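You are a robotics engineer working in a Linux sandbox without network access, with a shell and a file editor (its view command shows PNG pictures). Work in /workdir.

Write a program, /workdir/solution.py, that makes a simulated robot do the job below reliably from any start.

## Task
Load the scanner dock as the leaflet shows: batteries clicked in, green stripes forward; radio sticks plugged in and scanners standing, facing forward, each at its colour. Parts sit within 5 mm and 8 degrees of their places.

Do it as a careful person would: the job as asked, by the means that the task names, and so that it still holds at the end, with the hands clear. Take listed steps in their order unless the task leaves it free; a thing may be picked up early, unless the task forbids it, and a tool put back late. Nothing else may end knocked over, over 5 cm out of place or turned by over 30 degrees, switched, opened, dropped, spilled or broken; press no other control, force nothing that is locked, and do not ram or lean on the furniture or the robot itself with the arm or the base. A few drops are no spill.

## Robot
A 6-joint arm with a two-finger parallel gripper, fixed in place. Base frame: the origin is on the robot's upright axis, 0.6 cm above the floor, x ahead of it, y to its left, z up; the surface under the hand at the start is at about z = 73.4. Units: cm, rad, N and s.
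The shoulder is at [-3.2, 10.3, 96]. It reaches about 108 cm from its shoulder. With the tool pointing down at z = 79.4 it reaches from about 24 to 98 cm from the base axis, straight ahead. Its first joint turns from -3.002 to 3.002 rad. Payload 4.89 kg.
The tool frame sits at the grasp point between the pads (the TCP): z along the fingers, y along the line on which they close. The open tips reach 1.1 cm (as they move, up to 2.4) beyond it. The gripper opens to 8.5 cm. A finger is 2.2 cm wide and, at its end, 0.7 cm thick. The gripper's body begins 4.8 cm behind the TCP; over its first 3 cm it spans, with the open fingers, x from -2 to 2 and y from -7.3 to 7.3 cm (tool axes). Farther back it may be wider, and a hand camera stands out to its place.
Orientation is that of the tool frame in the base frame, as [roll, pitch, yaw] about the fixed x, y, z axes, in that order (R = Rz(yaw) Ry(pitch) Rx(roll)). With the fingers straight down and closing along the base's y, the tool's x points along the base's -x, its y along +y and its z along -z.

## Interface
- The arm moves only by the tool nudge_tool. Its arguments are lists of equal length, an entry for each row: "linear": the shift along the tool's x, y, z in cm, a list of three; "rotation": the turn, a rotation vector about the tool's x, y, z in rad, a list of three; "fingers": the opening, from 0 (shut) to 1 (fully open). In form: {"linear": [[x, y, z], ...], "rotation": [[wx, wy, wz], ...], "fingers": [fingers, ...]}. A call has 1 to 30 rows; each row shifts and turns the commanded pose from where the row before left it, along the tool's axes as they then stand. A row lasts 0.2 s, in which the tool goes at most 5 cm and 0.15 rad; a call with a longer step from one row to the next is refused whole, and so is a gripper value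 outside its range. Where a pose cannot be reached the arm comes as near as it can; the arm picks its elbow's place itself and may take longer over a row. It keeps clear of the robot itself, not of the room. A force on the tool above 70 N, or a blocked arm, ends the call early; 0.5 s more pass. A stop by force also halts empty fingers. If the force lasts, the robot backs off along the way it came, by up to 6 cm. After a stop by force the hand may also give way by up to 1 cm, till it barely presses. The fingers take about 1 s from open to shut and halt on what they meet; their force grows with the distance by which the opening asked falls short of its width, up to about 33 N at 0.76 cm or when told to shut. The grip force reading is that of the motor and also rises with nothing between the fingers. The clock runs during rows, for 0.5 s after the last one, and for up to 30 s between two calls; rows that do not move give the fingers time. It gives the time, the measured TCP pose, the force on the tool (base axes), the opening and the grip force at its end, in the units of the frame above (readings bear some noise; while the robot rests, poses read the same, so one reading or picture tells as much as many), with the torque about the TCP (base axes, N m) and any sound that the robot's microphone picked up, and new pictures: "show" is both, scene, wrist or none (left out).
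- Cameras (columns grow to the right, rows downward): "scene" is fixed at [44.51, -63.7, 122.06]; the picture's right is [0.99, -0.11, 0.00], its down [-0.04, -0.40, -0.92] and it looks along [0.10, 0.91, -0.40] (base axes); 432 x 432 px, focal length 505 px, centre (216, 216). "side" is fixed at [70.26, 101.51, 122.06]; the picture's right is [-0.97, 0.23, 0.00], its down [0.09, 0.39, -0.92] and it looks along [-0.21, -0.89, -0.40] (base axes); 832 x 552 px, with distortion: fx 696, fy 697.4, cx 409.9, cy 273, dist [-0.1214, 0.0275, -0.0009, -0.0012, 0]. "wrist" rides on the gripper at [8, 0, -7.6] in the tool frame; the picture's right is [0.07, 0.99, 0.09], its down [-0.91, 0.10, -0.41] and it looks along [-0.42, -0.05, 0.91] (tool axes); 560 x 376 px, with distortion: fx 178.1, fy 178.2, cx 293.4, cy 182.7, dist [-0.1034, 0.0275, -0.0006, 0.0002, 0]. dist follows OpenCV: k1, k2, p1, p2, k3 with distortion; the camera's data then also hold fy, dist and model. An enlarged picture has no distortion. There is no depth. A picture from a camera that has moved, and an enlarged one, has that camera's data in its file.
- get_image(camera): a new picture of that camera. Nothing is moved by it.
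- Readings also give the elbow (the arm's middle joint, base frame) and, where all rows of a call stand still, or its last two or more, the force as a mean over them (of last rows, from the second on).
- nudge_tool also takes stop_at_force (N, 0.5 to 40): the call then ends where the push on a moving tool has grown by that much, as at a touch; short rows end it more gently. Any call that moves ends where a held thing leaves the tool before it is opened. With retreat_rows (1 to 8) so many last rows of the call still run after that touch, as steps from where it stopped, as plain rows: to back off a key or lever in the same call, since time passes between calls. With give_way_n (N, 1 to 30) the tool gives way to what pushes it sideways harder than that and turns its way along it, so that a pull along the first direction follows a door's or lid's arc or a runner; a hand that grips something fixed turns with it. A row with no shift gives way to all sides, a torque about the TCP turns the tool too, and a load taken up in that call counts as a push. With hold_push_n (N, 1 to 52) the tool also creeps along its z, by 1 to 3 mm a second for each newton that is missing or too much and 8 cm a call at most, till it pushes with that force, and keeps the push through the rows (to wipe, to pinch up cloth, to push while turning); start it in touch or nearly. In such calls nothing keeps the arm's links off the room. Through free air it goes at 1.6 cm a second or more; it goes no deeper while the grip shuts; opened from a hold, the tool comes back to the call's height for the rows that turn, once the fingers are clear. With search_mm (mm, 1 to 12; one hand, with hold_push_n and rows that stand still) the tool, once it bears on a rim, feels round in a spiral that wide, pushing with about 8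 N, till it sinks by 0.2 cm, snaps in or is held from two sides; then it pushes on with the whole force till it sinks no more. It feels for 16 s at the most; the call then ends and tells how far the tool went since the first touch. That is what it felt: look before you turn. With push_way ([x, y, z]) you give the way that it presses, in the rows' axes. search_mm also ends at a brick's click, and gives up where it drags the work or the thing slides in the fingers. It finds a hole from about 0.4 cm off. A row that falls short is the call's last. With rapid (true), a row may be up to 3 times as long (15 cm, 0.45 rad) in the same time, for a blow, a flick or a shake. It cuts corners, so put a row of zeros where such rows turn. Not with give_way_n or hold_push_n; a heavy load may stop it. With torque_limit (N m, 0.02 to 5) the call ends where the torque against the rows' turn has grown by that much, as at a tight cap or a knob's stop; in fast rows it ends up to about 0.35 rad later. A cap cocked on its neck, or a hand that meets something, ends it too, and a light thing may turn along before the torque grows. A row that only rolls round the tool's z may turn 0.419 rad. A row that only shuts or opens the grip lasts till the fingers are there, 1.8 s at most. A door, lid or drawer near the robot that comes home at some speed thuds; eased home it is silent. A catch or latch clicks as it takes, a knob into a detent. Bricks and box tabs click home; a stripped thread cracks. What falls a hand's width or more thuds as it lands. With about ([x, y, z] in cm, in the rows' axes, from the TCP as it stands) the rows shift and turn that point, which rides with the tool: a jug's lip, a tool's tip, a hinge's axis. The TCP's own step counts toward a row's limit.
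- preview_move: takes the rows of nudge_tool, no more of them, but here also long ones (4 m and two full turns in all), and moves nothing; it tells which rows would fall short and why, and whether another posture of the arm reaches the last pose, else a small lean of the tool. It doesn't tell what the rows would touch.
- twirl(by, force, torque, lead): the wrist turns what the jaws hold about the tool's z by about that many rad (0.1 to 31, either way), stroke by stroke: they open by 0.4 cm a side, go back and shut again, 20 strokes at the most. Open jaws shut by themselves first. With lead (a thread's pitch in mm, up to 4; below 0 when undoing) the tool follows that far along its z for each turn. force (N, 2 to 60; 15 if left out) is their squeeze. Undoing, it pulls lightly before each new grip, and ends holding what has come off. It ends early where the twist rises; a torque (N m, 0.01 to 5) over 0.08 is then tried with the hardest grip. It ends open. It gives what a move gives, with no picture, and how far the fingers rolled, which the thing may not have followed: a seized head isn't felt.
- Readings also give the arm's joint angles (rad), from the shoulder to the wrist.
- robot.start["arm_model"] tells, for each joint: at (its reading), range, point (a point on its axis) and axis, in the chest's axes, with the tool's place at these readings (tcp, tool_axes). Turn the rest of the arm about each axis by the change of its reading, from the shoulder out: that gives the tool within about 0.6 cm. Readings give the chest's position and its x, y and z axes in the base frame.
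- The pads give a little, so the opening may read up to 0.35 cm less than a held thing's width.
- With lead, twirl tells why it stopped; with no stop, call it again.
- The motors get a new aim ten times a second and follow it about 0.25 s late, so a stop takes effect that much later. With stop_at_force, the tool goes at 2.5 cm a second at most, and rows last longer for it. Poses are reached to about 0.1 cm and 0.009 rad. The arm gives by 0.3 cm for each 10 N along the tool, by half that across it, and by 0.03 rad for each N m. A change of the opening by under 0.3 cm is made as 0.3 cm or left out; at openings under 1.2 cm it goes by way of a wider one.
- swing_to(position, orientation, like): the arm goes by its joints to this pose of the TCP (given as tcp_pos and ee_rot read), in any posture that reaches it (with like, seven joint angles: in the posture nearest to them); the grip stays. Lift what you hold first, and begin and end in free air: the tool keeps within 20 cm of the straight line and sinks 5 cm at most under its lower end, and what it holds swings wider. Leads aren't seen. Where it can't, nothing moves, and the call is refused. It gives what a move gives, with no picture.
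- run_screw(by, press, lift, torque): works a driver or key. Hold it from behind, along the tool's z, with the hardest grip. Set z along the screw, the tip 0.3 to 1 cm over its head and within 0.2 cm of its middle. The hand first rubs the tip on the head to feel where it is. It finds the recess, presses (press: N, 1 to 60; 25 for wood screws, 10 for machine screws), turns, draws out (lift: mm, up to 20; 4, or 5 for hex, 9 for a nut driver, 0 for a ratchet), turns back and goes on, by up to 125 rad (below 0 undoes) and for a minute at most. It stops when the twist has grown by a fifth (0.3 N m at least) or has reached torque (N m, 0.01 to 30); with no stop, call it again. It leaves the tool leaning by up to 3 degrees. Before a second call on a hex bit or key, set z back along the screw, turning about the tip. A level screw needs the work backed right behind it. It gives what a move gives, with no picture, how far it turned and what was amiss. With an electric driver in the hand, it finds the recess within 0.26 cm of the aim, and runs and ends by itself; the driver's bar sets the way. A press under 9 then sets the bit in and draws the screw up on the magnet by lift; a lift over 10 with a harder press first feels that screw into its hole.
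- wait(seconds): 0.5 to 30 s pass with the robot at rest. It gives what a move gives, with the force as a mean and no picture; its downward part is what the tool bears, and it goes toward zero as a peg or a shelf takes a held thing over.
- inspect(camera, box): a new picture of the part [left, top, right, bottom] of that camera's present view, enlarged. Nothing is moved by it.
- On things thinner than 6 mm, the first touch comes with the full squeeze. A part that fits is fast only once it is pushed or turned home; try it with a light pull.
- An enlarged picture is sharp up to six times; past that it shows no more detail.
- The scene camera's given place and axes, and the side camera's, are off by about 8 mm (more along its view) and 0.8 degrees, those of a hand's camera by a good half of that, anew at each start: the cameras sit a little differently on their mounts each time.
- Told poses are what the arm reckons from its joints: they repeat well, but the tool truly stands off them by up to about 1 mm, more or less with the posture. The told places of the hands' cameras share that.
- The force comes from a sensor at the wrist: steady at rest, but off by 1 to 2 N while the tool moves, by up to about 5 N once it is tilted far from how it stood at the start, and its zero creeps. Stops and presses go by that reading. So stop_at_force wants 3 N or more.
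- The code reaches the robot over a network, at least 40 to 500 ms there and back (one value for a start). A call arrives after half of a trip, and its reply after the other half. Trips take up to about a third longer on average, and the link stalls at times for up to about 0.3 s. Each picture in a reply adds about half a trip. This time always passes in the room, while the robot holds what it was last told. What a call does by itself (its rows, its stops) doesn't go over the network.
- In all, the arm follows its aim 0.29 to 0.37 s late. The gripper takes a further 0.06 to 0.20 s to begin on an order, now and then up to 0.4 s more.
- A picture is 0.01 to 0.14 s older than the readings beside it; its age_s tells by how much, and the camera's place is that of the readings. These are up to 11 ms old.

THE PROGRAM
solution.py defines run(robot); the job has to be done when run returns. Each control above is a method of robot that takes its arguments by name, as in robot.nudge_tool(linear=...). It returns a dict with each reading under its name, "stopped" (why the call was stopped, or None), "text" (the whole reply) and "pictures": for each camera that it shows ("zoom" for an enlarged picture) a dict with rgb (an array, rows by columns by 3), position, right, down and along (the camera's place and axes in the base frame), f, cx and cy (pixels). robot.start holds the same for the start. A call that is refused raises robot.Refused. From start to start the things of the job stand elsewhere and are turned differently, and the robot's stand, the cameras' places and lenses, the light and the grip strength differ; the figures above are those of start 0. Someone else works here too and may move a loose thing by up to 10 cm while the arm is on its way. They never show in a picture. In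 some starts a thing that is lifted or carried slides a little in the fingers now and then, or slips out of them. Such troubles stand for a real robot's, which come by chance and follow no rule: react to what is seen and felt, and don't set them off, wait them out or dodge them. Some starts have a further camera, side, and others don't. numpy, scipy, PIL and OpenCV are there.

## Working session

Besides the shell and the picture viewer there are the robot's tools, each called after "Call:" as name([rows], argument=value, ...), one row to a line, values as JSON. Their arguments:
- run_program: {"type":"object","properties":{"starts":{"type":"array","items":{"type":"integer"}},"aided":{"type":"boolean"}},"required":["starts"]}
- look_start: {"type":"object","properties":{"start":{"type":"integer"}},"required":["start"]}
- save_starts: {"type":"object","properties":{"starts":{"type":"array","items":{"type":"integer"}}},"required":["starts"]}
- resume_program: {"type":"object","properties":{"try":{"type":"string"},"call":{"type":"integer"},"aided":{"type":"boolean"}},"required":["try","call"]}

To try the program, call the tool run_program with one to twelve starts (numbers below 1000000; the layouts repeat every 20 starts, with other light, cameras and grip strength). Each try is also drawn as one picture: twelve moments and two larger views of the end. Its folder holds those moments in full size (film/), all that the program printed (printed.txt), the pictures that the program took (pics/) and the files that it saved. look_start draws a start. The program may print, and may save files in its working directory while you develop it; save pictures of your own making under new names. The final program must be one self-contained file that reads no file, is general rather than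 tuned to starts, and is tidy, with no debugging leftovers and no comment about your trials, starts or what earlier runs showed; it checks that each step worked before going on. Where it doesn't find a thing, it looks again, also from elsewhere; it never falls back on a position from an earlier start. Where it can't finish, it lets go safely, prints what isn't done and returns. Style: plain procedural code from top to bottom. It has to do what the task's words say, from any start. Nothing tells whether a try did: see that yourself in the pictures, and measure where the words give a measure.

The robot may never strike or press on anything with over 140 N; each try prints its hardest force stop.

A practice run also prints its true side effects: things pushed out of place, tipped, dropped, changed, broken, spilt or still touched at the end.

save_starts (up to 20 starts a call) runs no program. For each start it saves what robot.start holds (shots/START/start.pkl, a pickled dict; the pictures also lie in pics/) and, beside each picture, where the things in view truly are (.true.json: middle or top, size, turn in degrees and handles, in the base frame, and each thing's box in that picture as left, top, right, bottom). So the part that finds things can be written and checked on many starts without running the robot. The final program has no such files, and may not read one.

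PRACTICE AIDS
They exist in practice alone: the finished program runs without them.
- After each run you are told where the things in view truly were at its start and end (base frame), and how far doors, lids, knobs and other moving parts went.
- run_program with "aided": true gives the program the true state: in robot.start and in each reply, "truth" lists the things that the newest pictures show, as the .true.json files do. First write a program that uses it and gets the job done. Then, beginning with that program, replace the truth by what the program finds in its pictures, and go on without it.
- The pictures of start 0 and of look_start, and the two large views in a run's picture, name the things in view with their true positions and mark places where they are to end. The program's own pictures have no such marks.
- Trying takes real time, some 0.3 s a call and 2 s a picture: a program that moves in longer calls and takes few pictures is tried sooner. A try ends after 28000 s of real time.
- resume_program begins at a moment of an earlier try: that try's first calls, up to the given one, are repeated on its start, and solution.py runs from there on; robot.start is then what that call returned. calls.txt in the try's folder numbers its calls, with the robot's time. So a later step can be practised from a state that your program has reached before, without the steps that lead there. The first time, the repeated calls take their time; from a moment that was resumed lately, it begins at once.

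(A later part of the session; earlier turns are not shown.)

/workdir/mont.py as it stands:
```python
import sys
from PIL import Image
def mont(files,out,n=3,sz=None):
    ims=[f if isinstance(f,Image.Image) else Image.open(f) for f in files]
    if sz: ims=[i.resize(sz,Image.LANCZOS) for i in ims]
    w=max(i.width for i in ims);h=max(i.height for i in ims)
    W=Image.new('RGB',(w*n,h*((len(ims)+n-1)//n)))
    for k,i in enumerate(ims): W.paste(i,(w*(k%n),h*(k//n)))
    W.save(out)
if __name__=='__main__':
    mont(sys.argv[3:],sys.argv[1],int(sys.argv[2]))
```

View /workdir/pics/m1.png

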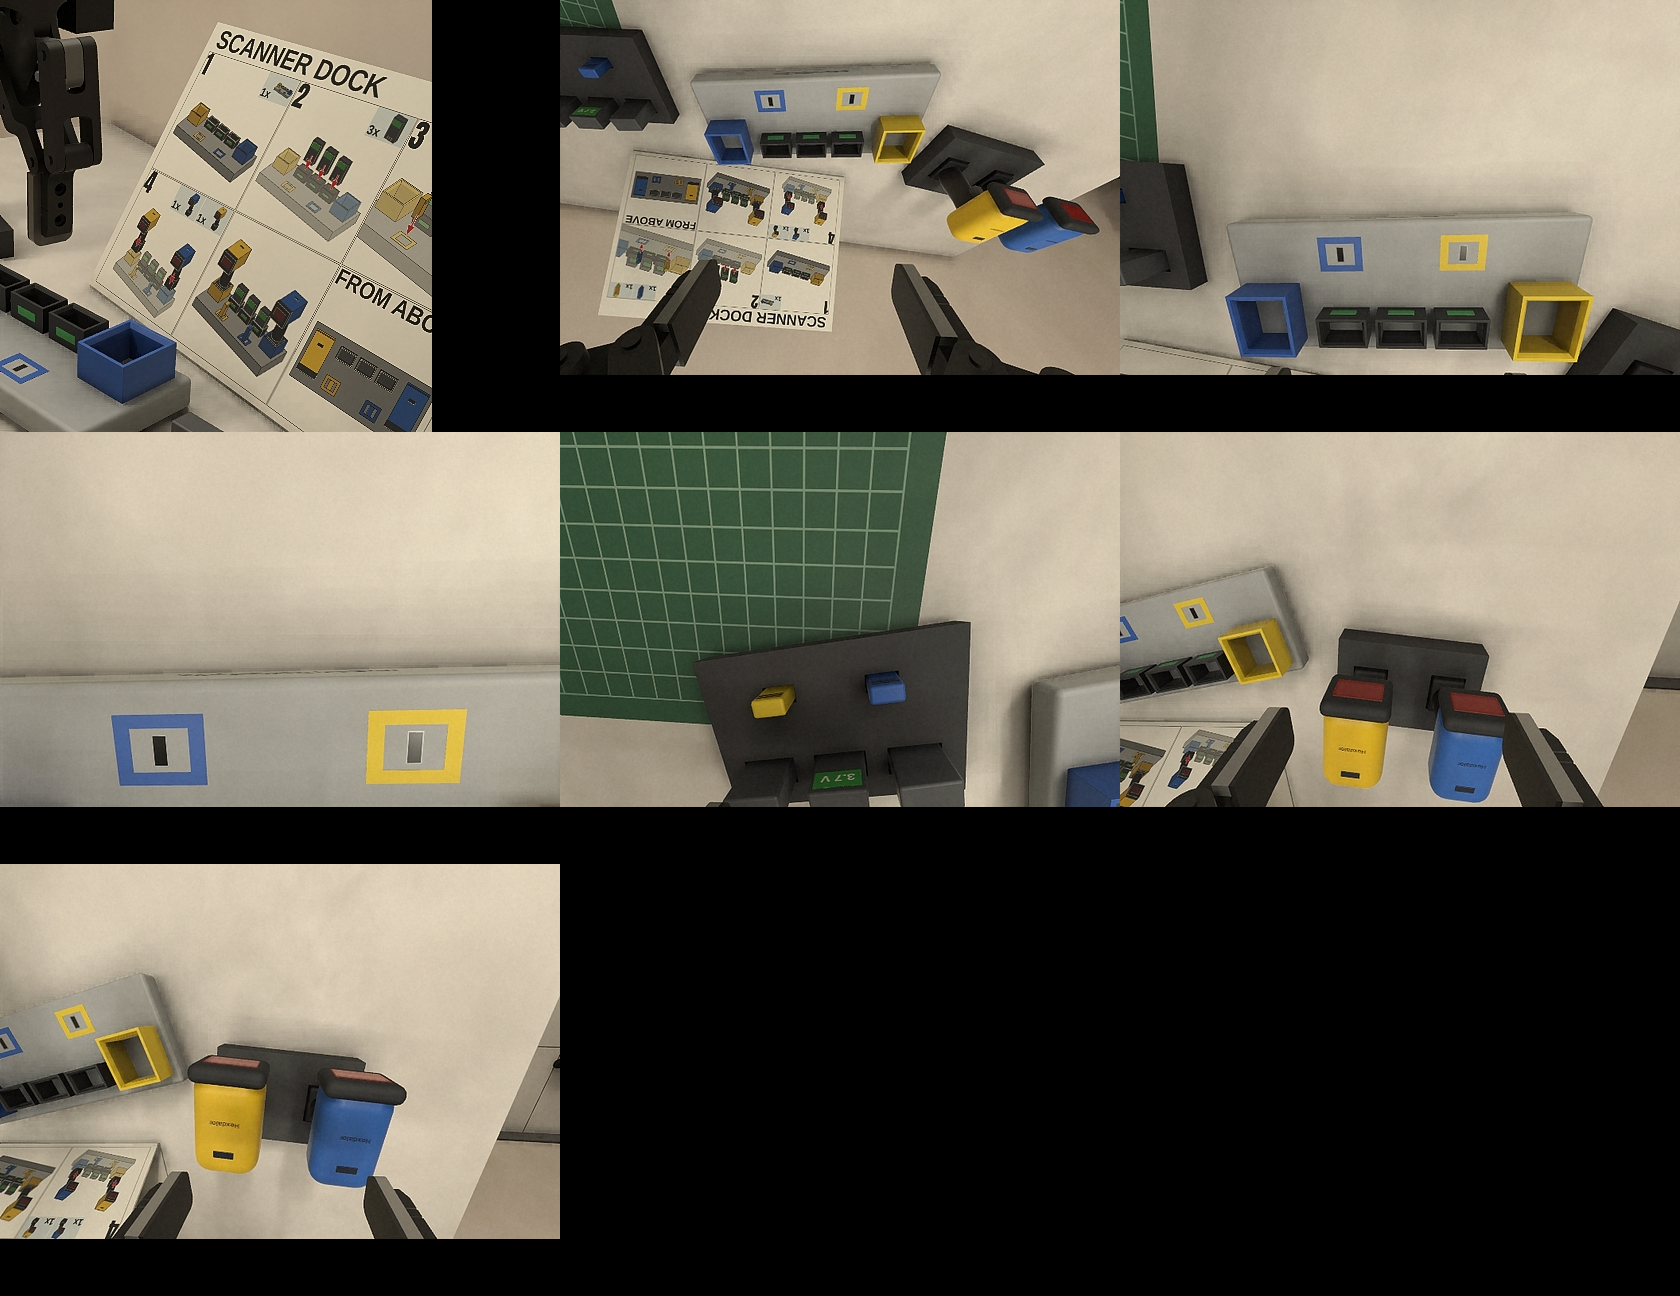

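```bash
cd /workdir; cat > explib.py <<'EOF'
import numpy as np, pickle, cv2
from scipy.spatial.transform import Rotation as Rot

def pose(r):
    return np.array(r['tcp_pos'],float), Rot.from_euler('xyz', r['ee_rot']).as_matrix()

def down(yaw, tilt=0.0):
    x=np.array([np.cos(yaw),np.sin(yaw),0]); z=np.array([0,0,-1.]); y=np.cross(z,x)
    return np.stack([x,y,z],1)@Rot.from_rotvec([0,tilt,0]).as_matrix()

S={}
def go(p,R,f=None,step=4,**kw):
    robot=S['robot']
    if f is None: f=S.get('f',1.0)
    S['f']=f
    p0,R0=pose(S['r'])
    rv=Rot.from_matrix(R0.T@R).as_rotvec(); d=p-p0
    n=int(max(1,np.ceil(np.linalg.norm(d)/step),np.ceil(np.linalg.norm(rv)/0.13)))
    lin=[];Rc=R0
    for i in range(n):
        lin.append((Rc.T@d/n).tolist()); Rc=Rc@Rot.from_rotvec(rv/n).as_matrix()
    r=S['r']=robot.nudge_tool(linear=lin,rotation=[(rv/n).tolist()]*n,fingers=[f]*n,**kw)
    print('go',np.round(p,2),r['tcp_pos'],r['ft_force'],r['width'],r['stopped'],r.get('sound',''))
    return r
def grip(f,n=3):
    S['f']=f
    r=S['r']=S['robot'].nudge_tool(linear=[[0,0,0]]*n,rotation=[[0,0,0]]*n,fingers=[f]*n)
    print('grip',r['tcp_pos'],r['ft_force'],r['width'],r['grip_force'],r['stopped'])
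def begin(robot):
    S['robot']=robot; S['r']=robot.start; S['log']=[]
    p,R=pose(robot.start); w=robot.start['pictures']['wrist']
    S['cp']=R.T@(w['position']-p); S['cR']=R.T@np.stack([w['right'],w['down'],w['along']],1); S['w']=w
    T={}
    for t in robot.start['truth']: T.setdefault(t['name'],[]).append(t)
    return T
def zoom(tag,P,rad,cam='wrist'):
    if cam=='wrist':
        p,R=pose(S['r']); c=p+R@S['cp']; Rc=R@S['cR']; w=S['w']
    else:
        w=S['robot'].start['pictures'][cam]; c=w['position']; Rc=np.stack([w['right'],w['down'],w['along']],1)
    q=Rc.T@(np.array(P)-c); x=q[:2]/q[2]; r2=x@x; k=w.get('dist',[0,0])
    u=x*(1+k[0]*r2+k[1]*r2*r2)*w['f']+[w['cx'],w['cy']]
    H,W=w['rgb'].shape[:2]
    h=rad/q[2]*w['f']; 
    box=[max(0,u[0]-h*W/H),max(0,u[1]-h),min(W,u[0]+h*W/H),min(H,u[1]+h)]
    try:
        a=S['robot'].inspect(camera=cam,box=[int(round(b)) for b in box])
    except S['robot'].Refused as e:
        print('refused',tag,e); return
    S['log'].append((tag,cam,{k:v for k,v in S['r'].items() if k!='pictures'},a))
def camat(target,dist,yaw,tilt):
    R=down(yaw,tilt); Rc=R@S['cR']
    return np.array(target)-Rc[:,2]*dist-R@S['cp'],R
def end():
    pickle.dump((S['robot'].start,S['log']),open('log.pkl','wb'))
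EOF
cat explib.py > solution.py; cat >> solution.py <<'EOF'
def run(robot):
    T=begin(robot)
    dock=np.array(T['scanner dock'][0]['centre']); dy=np.radians(T['scanner dock'][0]['yaw'])
    fwd=np.array([np.sin(dy),-np.cos(dy),0]); yaw=np.arctan2(fwd[1],fwd[0])
    go(dock+fwd*6+[0,0,24],down(yaw,-0.6))
    a=robot.get_image(camera='wrist')
    for b in [[180,150,290,225],[260,150,370,225],[165,200,285,280],[240,200,360,280]]:
        robot.inspect(camera='wrist',box=b)
    st=np.array(T['blue radio stick'][0]['centre']); sy=np.radians(T['blue radio stick'][0]['yaw'])
    zoom('stick',st,3.5,'scene'); zoom('stick',st,3.5,'side')
    go(*camat(st,15,np.pi,-0.6)); zoom('stick',st+[0,0,1],2.6)
    go(st+[0,0,12],down(sy+np.pi/2),0.45)
    go(st+[0,0,3.0],down(sy+np.pi/2),0.45)
    zoom('stick',st+[0,0,1],3.5)
    grip(0)
    zoom('stick',st+[0,0,1],3.5,'scene')
    go(st+[0,0,12],down(sy+np.pi/2),step=1)
    zoom('stick',st+[0,0,9],4,'wrist');zoom('stick',st+[0,0,9],4,'scene');zoom('stick',st+[0,0,9],4,'side')
    go(st+[0,0,12],down(sy+np.pi/2+0.8),step=1)
    zoom('stick',st+[0,0,9],4,'scene');zoom('stick',st+[0,0,9],4,'side')
    go(st+[0,0,12],down(sy+np.pi/2-0.8),step=1)
    zoom('stick',st+[0,0,9],4,'scene')
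    go(st+[0,0,12],down(sy+np.pi/2-2.3),step=1)
    zoom('stick',st+[0,0,9],4,'scene')
    go(st+[-5,0,18],down(sy+np.pi/2-2.3,-1.0),step=1)
    p,R=pose(S['r'])
    zoom('stick',p+R[:,2]*3,4,'scene')
    end()
EOF
```

```text
(no output)
```

Call:
run_program(starts=[3], aided=true)

```text
start 3: the program ran to its end; ended at 42 s after 28 calls; force stops 0; side effects: wj stick blue is still touched; picture: runs/003_start3/film.png
truly, at the start (base frame, cm): scanner dock middle [69.3, 12.9, 77.7], turned -78.0 degrees; yellow stocktake scanner middle [72.3, 38.6, 82.9], turned -97.0 degrees; blue stocktake scanner middle [73.5, 48.1, 82.9], turned -97.0 degrees; scanner battery middle [71.5, -12.1, 78.3], turned 101.0 degrees; scanner battery middle [72.2, -17.4, 78.3], turned -83.0 degrees; scanner battery middle [72.9, -22.8, 78.3], turned 97.0 degrees; yellow radio stick middle [66.7, -21.7, 77.4], turned 97.0 degrees; blue radio stick middle [65.8, -14.7, 77.4], turned 97.0 degrees; battery holder middle [69.2, -17.8, 75.7], turned -83.0 degrees
truly, at the end (base frame, cm): scanner dock middle [69.3, 12.9, 77.7], turned -78.0 degrees; yellow stocktake scanner middle [72.3, 38.6, 82.9], turned -97.0 degrees; blue stocktake scanner middle [73.5, 48.1, 82.9], turned -97.0 degrees; scanner battery middle [71.5, -12.1, 78.3], turned 101.0 degrees; scanner battery middle [72.2, -17.4, 78.3], turned -83.0 degrees; scanner battery middle [72.9, -22.8, 78.3], turned 97.0 degrees; yellow radio stick middle [66.7, -21.7, 77.4], turned 97.0 degrees; blue radio stick middle [59.4, -16.7, 93.7], turned -35.0 degrees; battery holder middle [69.2, -17.8, 75.7], turned -83.0 degrees; scanner dock leaflet middle [93.1, 1.9, 87.7], turned -89.0 degrees
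go [ 63.43  11.65 101.7 ] [63.39, 11.68, 101.73] [-1.3, -1.0, -0.7] 8.53 None 
go [ 64.12 -14.13  83.97] [64.23, -14.12, 83.9] [-0.6, -0.5, -0.5] 8.53 None 
go [ 65.8 -14.7  89.4] [65.79, -14.71, 89.44] [-0.1, 0.2, -0.6] 3.89 None 
go [ 65.8 -14.7  80.4] [65.87, -14.68, 80.39] [-0.9, -0.2, -0.3] 3.89 None 
grip [65.86, -14.68, 80.4] [-0.8, -0.1, -0.5] 1.99 43.1 None
go [ 65.8 -14.7  89.4] [65.72, -14.7, 89.3] [-0.3, 0.2, 0.1] 1.99 None 
go [ 65.8 -14.7  89.4] [65.8, -14.74, 89.38] [-0.2, -0.3, -0.2] 1.99 None 
go [ 65.8 -14.7  89.4] [65.79, -14.73, 89.39] [0.1, -0.2, -0.4] 1.99 None 
go [ 65.8 -14.7  89.4] [65.8, -14.72, 89.38] [-0.2, -0.3, -0.2] 1.99 None 
go [ 60.8 -14.7  95.4] [60.84, -14.73, 95.46] [-1.7, 0.2, 1.2] 1.99 None
```

```bash
cd /workdir/runs/003_start3; python3 -c "
import sys,glob; sys.path.insert(0,'/workdir')
from mont import *
f=sorted(glob.glob('pics/*zoom*.png')); print(len(f))
ims=[Image.open(x) for x in f]
ims[:4]=[i.rotate(180) for i in ims[:4]]
ims=[i.resize((int(i.width*330/i.height),330)) for i in ims]
mont(ims,'/workdir/pics/m1.png',4)"
```

```text
17
```

View /workdir/pics/m1.png

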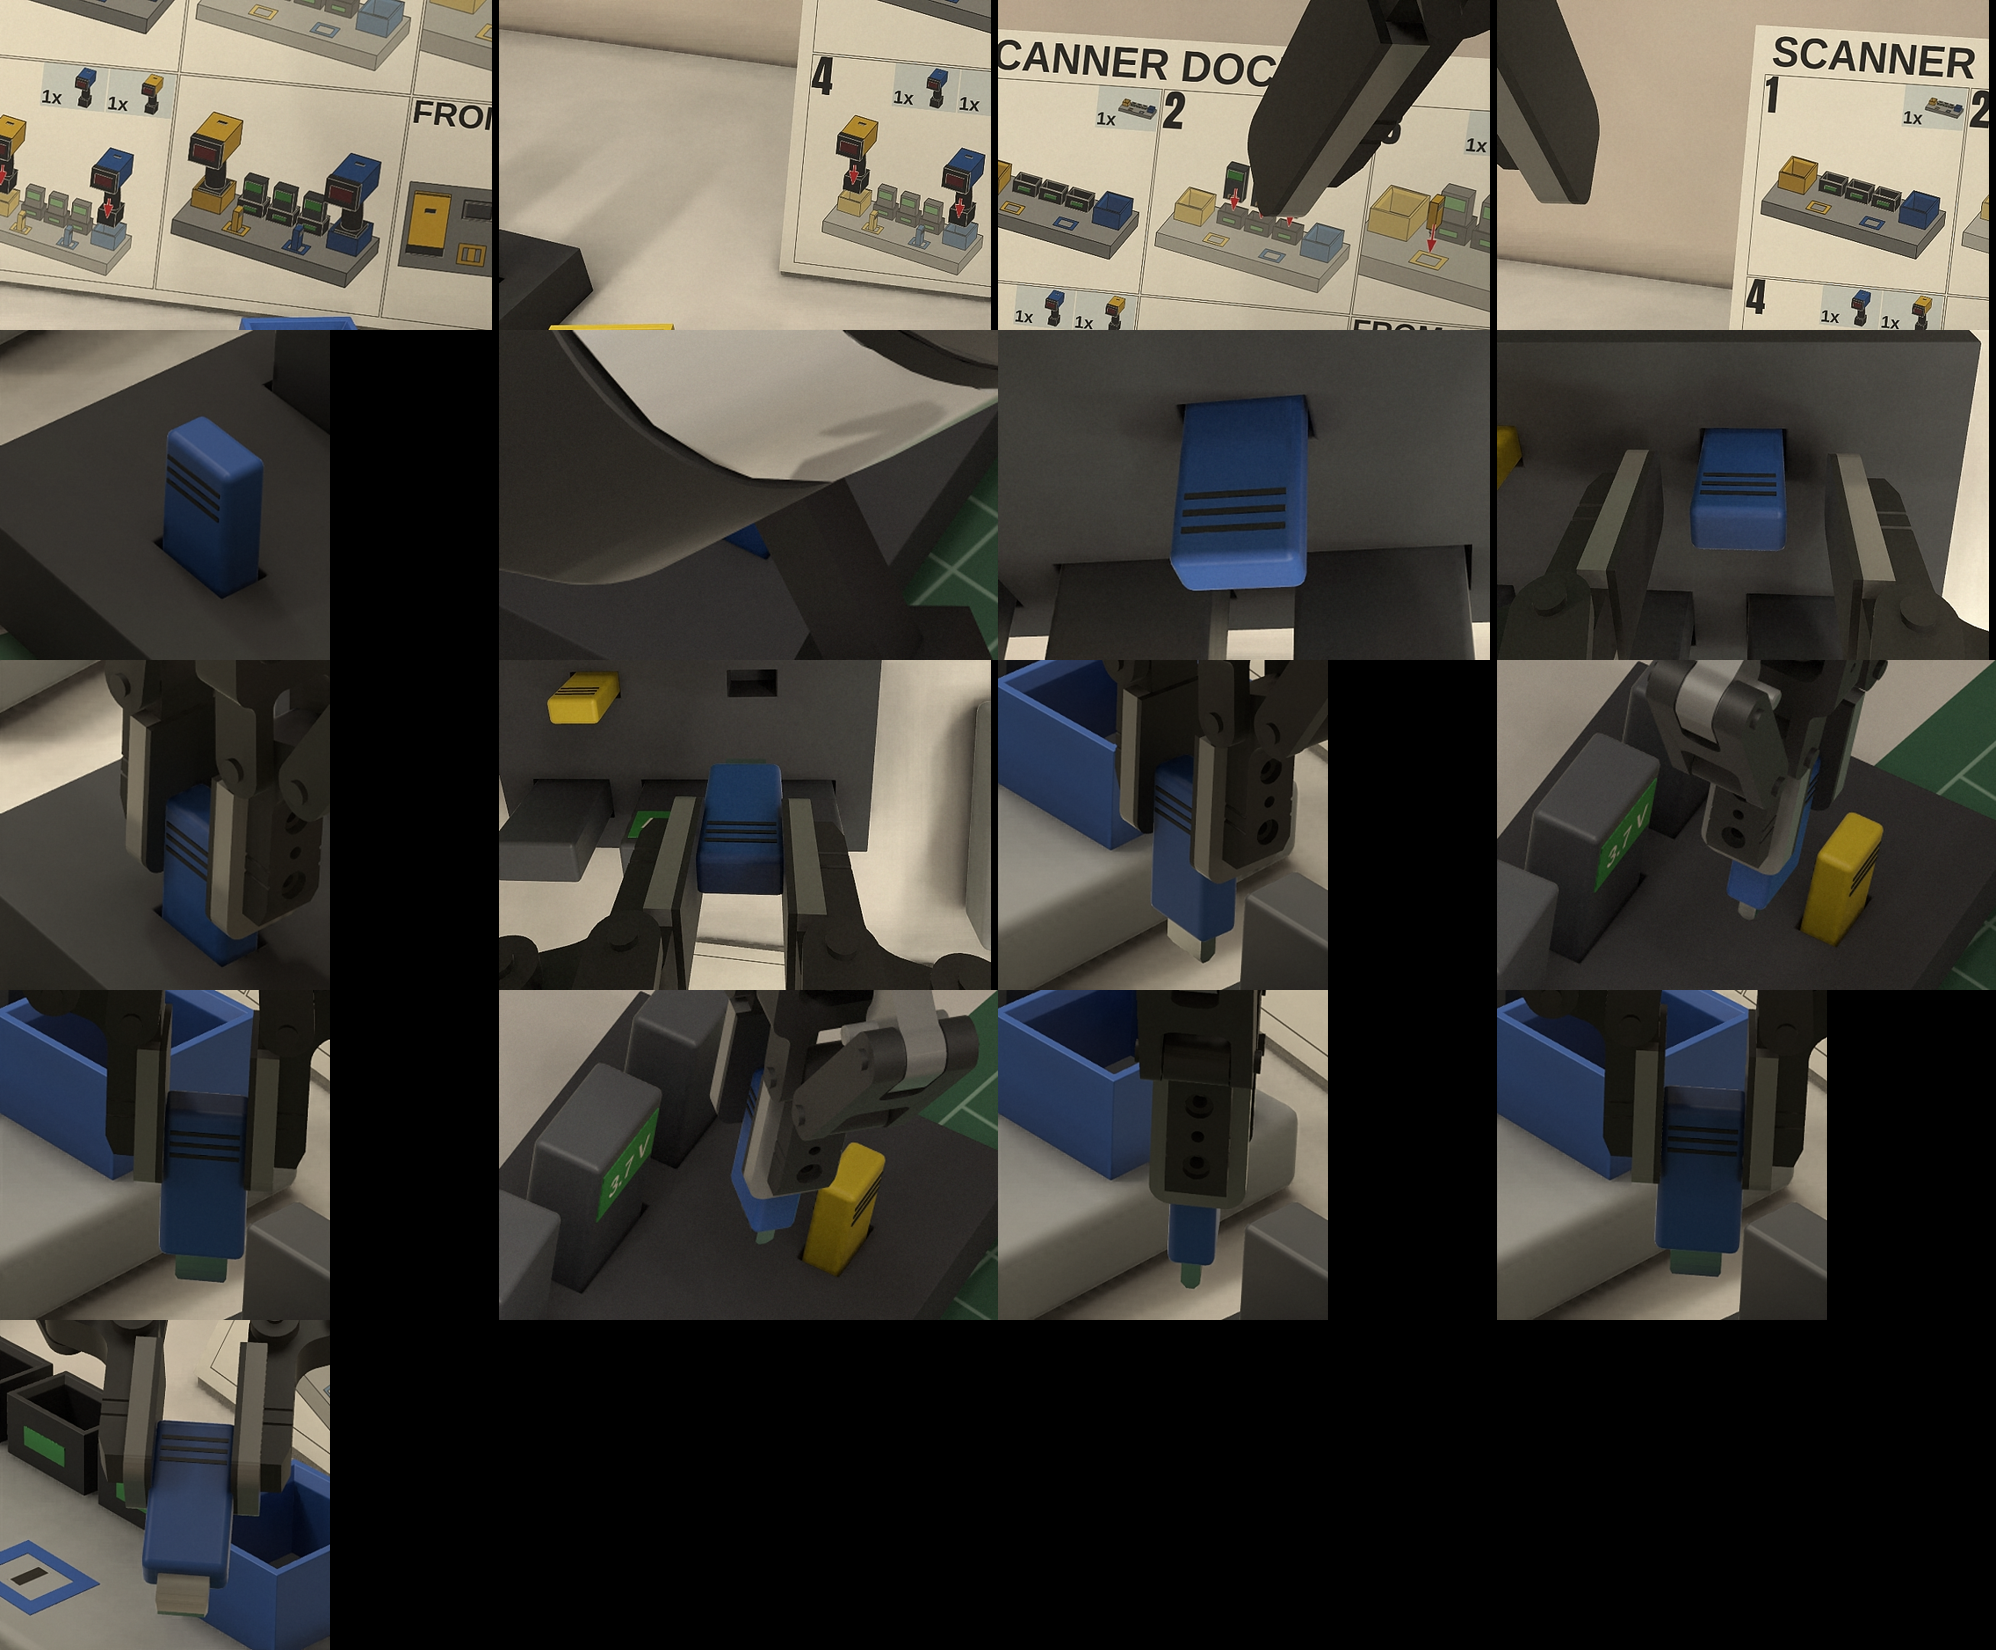

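```bash
cd /workdir; sed -i "s/^    print('go'/    if r['stopped']: print('go'/" explib.py; cat explib.py > solution.py; cat >> solution.py <<'EOF'
def run(robot):
    T=begin(robot)
    dock=np.array(T['scanner dock'][0]['centre']); dy=np.radians(T['scanner dock'][0]['yaw'])
    fwd=np.array([np.sin(dy),-np.cos(dy),0]); yaw=np.arctan2(fwd[1],fwd[0]); ax=np.array([np.cos(dy),np.sin(dy),0])
    def view(P,h,yw,tilt,back=6):
        R=down(yw,tilt); go(P-R[:,2]*h-R[:,0]*back,R)
    for yw,h,tilt,back in [(0,14,0,5),(1.5,14,0,3),(0,16,-0.5,3),(-1.5,14,0,3),(-2.9,14,0,3),(-1.5,16,-0.4,3),(0,9,0,3)]:
        view(dock,h,yaw+yw,tilt,back)
        zoom('dock',dock,12)
        for s in (-1,1): zoom('dock',dock+s*ax*7,6.5)
    view(dock,20,yaw,0)
    tr=np.array(T['battery holder'][0]['centre'])+[0,0,2]; ty=np.radians(T['battery holder'][0]['yaw'])-np.pi/2
    for yw,h,tilt,back in [(0,16,0,5),(1.5,12,0,3),(0,14,-0.5,3),(-1.5,12,0,3),(-2.3,12,0,3),(-1.5,14,-0.4,3)]:
        view(tr,h,ty+yw,tilt,back)
        zoom('tray',tr,9)
        zoom('stick',np.array(T['blue radio stick'][0]['centre'])+[0,0,1],3)
        zoom('batt',np.array(T['scanner battery'][1]['centre'])+[0,0,1],4)
    b=np.array(T['scanner battery'][1]['centre']); by=np.radians(T['scanner battery'][1]['yaw'])
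    go(b+[0,0,14],down(by+np.pi),0.5); go(b+[0,0,3.3],down(by+np.pi)); grip(0); zoom('hbatt',b+[0,0,1],4)
    go(b+[0,0,14],down(by+np.pi),step=1)
    go(b+[-18,10,14],down(by+np.pi)); p,R=pose(S['r'])
    zoom('hbatt',p+R[:,2]*3,5); zoom('hbatt',p+R[:,2]*3,5,'scene')
    go(b+[-18,10,14],down(by+np.pi+1.2)); p,R=pose(S['r']); zoom('hbatt',p+R[:,2]*3,5,'scene')
    go(b+[-18,10,22],down(by+np.pi-0.3,-1.3)); p,R=pose(S['r']); zoom('hbatt',p+R[:,2]*3,5,'scene')
    go(b+[0,0,14],down(by+np.pi)); go(b+[0,0,7],down(by+np.pi)); go(b+[0,0,3.3],down(by+np.pi),stop_at_force=8); grip(0.5)
    go(b+[0,0,24],down(by+np.pi))
    sc=np.array(T['yellow stocktake scanner'][0]['centre']); sy=np.radians(T['yellow stocktake scanner'][0]['yaw'])-np.pi/2
    go(sc+[-10,0,22],down(sy),1)
    for yw,h,tilt,back in [(0,20,0,5),(1.5,20,0,3),(0,20,-0.8,3),(0.9,22,-0.6,3),(1.5,22,-0.7,3),(0,22,0,3),(-1.5,20,0,3),(-2.5,20,0,0)]:
        view(sc,h,sy+yw,tilt,back)
        zoom('scan',sc+[0,0,5],6); zoom('scanh',sc+[1,4,-2],12)
    go(sc+[0,0,20],down(sy)); go(sc+[1,0,7],down(sy)); grip(0); zoom('hscan',sc+[0,0,6],6)
    go(sc+[1,0,20],down(sy),step=1)
    for yw,tilt in [(0,0),(1.2,0),(-0.35,0),(-1.9,-1.2)]:
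        go(np.array([52,-8,103.]),down(sy+yw,tilt)); p,R=pose(S['r']); zoom('hscan',p+R[:,2]*5,12,'scene')
        if yw==0: zoom('hscan',p+R[:,2]*3,8); zoom('hand',p-R[:,2]*8,14,'scene')
        print(robot.wait(seconds=0.5)['text'])
    end()
EOF
```

```text
(no output)
```

Call:
run_program(starts=[3], aided=true)

```text
start 3: the program ran to its end; ended at 195 s after 114 calls; force stops 0; side effects: wj scanner yellow is still touched; picture: runs/004_start3/film.png
truly, at the start (base frame, cm): scanner dock middle [69.3, 12.9, 77.7], turned -78.0 degrees; yellow stocktake scanner middle [72.3, 38.6, 82.9], turned -97.0 degrees; blue stocktake scanner middle [73.5, 48.1, 82.9], turned -97.0 degrees; scanner battery middle [71.5, -12.1, 78.3], turned 101.0 degrees; scanner battery middle [72.2, -17.4, 78.3], turned -83.0 degrees; scanner battery middle [72.9, -22.8, 78.3], turned 97.0 degrees; yellow radio stick middle [66.7, -21.7, 77.4], turned 97.0 degrees; blue radio stick middle [65.8, -14.7, 77.4], turned 97.0 degrees; battery holder middle [69.2, -17.8, 75.7], turned -83.0 degrees
truly, at the end (base frame, cm): scanner dock middle [69.3, 12.9, 77.7], turned -78.0 degrees; yellow stocktake scanner middle [49.3, -13.4, 99.6], turned 153.0 degrees; blue stocktake scanner middle [73.5, 48.1, 82.9], turned -97.0 degrees; scanner battery middle [71.5, -12.1, 78.3], turned 101.0 degrees; scanner battery middle [72.2, -17.5, 78.3], turned -83.0 degrees; scanner battery middle [72.9, -22.8, 78.3], turned 97.0 degrees; yellow radio stick middle [66.7, -21.7, 77.4], turned 97.0 degrees; blue radio stick middle [65.8, -14.7, 77.4], turned 97.0 degrees; battery holder middle [69.2, -17.8, 75.7], turned -83.0 degrees
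grip [72.15, -17.36, 81.58] [0.2, -0.2, -0.2] 1.99 42.4 None
grip [72.16, -17.44, 81.59] [0.0, -0.9, 0.2] 4.28 0.1 None
grip [73.29, 38.59, 89.87] [-0.9, 0.1, -0.1] 5.4 42.0 None
t: 177.0
tcp_pos: [52.2, -8.06, 103.16]
ee_rot: [-3.14, -0.002, 3.023]
ft_force: [0.1, -0.4, -2.3]
mean force: [0.1, -0.39, -2.19]
wrist_torque: [0.07, 0.01, -0.01]
width: 5.4
grip_force: 41.5
joint angles: [-0.461, -0.063, 0.0, 1.92, 1.857, 1.573, -0.342]
elbow: [3.9, 1.81, 138.4]
chest position: [0.02, -0.01, 96.01]
chest axes: [[1.0, 0.0, 0.0], [0.0, 1.0, 0.0], [0.0, 0.0, 1.0]]
t: 182.6
tcp_pos: [52.02, -7.97, 103.07]
ee_rot: [-3.142, 0.002, -2.065]
ft_force: [0.2, 0.4, -1.8]
mean force: [0.04, 0.45, -1.53]
wrist_torque: [-0.06, 0.02, -0.01]
width: 5.4
grip_force: 42.1
joint angles: [-0.463, -0.066, 0.0, 1.925, 1.859, 1.569, -1.539]
elbow: [3.8, 1.9, 138.41]
chest position: [0.02, -0.01, 96.01]
chest axes: [[1.0, 0.0, 0.0], [0.0, 1.0, 0.0], [0.0, 0.0, 1.0]]
t: 188.5
tcp_pos: [51.97, -7.99, 103.03]
ee_rot: [-3.14, -0.002, 2.674]
ft_force: [0.1, -0.1, -1.7]
mean force: [-0.08, -0.31, -1.81]
wrist_torque: [0.01, 0.01, -0.02]
width: 5.4
grip_force: 41.8
joint angles: [-0.463, -0.066, 0.0, 1.925, 1.857, 1.573, 0.005]
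elbow: [3.8, 1.9, 138.41]
chest position: [0.02, -0.01, 96.01]
chest axes: [[1.0, 0.0, 0.0], [0.0, 1.0, 0.0], [0.0, 0.0, 1.0]]
t: 194.9
tcp_pos: [52.0, -7.96, 103.07]
ee_rot: [3.13, 1.201, 1.108]
ft_force: [-2.3, -0.2, -0.5]
mean force: [-2.26, -0.07, -0.57]
wrist_torque: [0.3, -0.21, 0.29]
width: 5.4
grip_force: 42.0
joint angles: [-0.019, 0.325, 0.0, 1.698, 1.199, 2.58, 2.48]
elbow: [19.5, 0.39, 136.29]
chest position: [0.02, -0.01, 96.01]
chest axes: [[1.0, 0.0, 0.0], [0.0, 1.0, 0.0], [0.0, 0.0, 1.0]]
```

```bash
cd /workdir/runs/004_start3; python3 -c "
import sys,glob,pickle; sys.path.insert(0,'/workdir')
from mont import *
st,log=pickle.load(open('log.pkl','rb'))
print([(i,l[0]) for i,l in enumerate(log)])
sel=[i for i,l in enumerate(log) if l[0] in('hbatt','hscan','hand')]+[7,29,50,53]
ims=[Image.fromarray(log[i][3]['pictures']['zoom']['rgb']) for i in sel]
ims=[i.resize((int(i.width*330/i.height),330)) for i in ims]
ims=[i.crop(((i.width-400)//2,0,(i.width+400)//2,330)) for i in ims]
mont(ims,'/workdir/pics/m1.png',4)"
```

```text
[(0, 'dock'), (1, 'dock'), (2, 'dock'), (3, 'dock'), (4, 'dock'), (5, 'dock'), (6, 'dock'), (7, 'dock'), (8, 'dock'), (9, 'dock'), (10, 'dock'), (11, 'dock'), (12, 'dock'), (13, 'dock'), (14, 'dock'), (15, 'dock'), (16, 'dock'), (17, 'dock'), (18, 'dock'), (19, 'dock'), (20, 'dock'), (21, 'tray'), (22, 'stick'), (23, 'batt'), (24, 'tray'), (25, 'stick'), (26, 'batt'), (27, 'tray'), (28, 'stick'), (29, 'batt'), (30, 'tray'), (31, 'stick'), (32, 'batt'), (33, 'tray'), (34, 'stick'), (35, 'batt'), (36, 'tray'), (37, 'stick'), (38, 'batt'), (39, 'hbatt'), (40, 'hbatt'), (41, 'hbatt'), (42, 'hbatt'), (43, 'hbatt'), (44, 'scan'), (45, 'scanh'), (46, 'scan'), (47, 'scanh'), (48, 'scan'), (49, 'scanh'), (50, 'scan'), (51, 'scanh'), (52, 'scan'),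 (53, 'scanh'), (54, 'scan'), (55, 'scanh'), (56, 'scan'), (57, 'scanh'), (58, 'scan'), (59, 'scanh'), (60, 'hscan'), (61, 'hscan'), (62, 'hscan'), (63, 'hand'), (64, 'hscan'), (65, 'hscan'), (66, 'hscan')]
```

View /workdir/pics/m1.png

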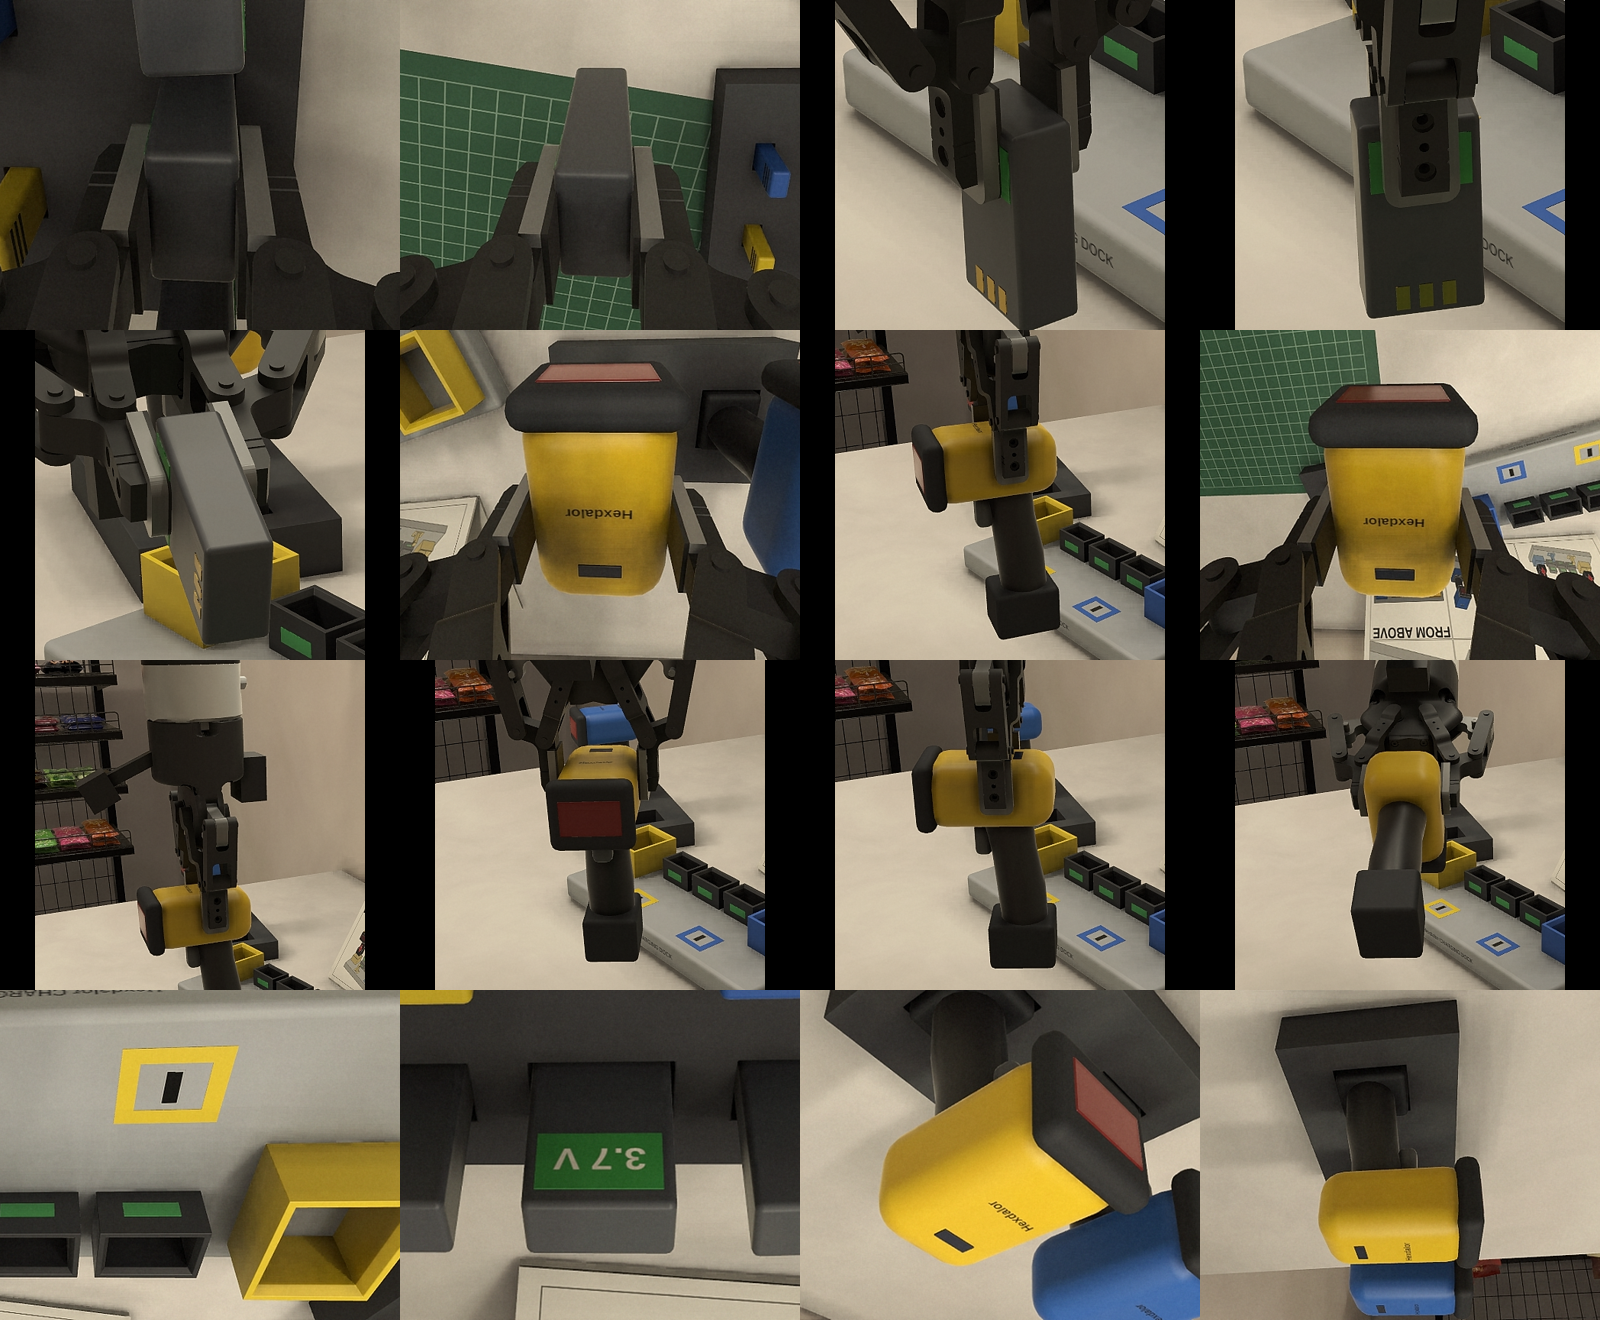

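```bash
cd /workdir; cat > ortho.py <<'EOF'
import pickle,numpy as np,cv2
from PIL import Image
from mont import mont
st,log=pickle.load(open('runs/004_start3/log.pkl','rb'))
def ortho(i,o,u,v,ur,vr,s):
    z=log[i][3]['pictures']['zoom']
    U,V=np.meshgrid(np.arange(ur[0],ur[1],1/s),np.arange(vr[1],vr[0],-1/s))
    P=o+U[...,None]*u+V[...,None]*v-z['position']
    d=P@z['along']
    im=cv2.remap(z['rgb'],(P@z['right']/d*z['f']+z['cx']).astype('f'),(P@z['down']/d*z['f']+z['cy']).astype('f'),1)
    im=(255*(im/255)**0.7).astype('u1')
    for a in range(int(ur[0]),int(ur[1])+1):
        for b in range(int(vr[0]),int(vr[1])+1):
            cv2.circle(im,(int((a-ur[0])*s),int((vr[1]-b)*s)),3 if a%5==0 and b%5==0 else 1,(255,0,0),-1)
    return Image.fromarray(im)
def ax(d):
    a=np.radians(d); return np.array([np.cos(a),np.sin(a),0]),np.array([-np.sin(a),np.cos(a),0])
u,v=ax(-78)
ims=[ortho(0,np.array([69.3,12.9,z]),u,v,(-17,17),(-8,8),26) for z in (77.4,81)]
u,v=ax(-83)
ims+=[ortho(21,np.array([69.2,-17.8,77]),u,v,(-11,11),(-8,8),26)]
tp=np.array(log[65][2]['tcp_pos']); u,v=ax(-97-20)
ims+=[ortho(65,tp,v,np.array([0,0,1.]),(-8,8),(-16.5,2.5),22)]
mont(ims,'pics/m1.png',2)
EOF
python3 ortho.py
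```

```text
(no output)
```

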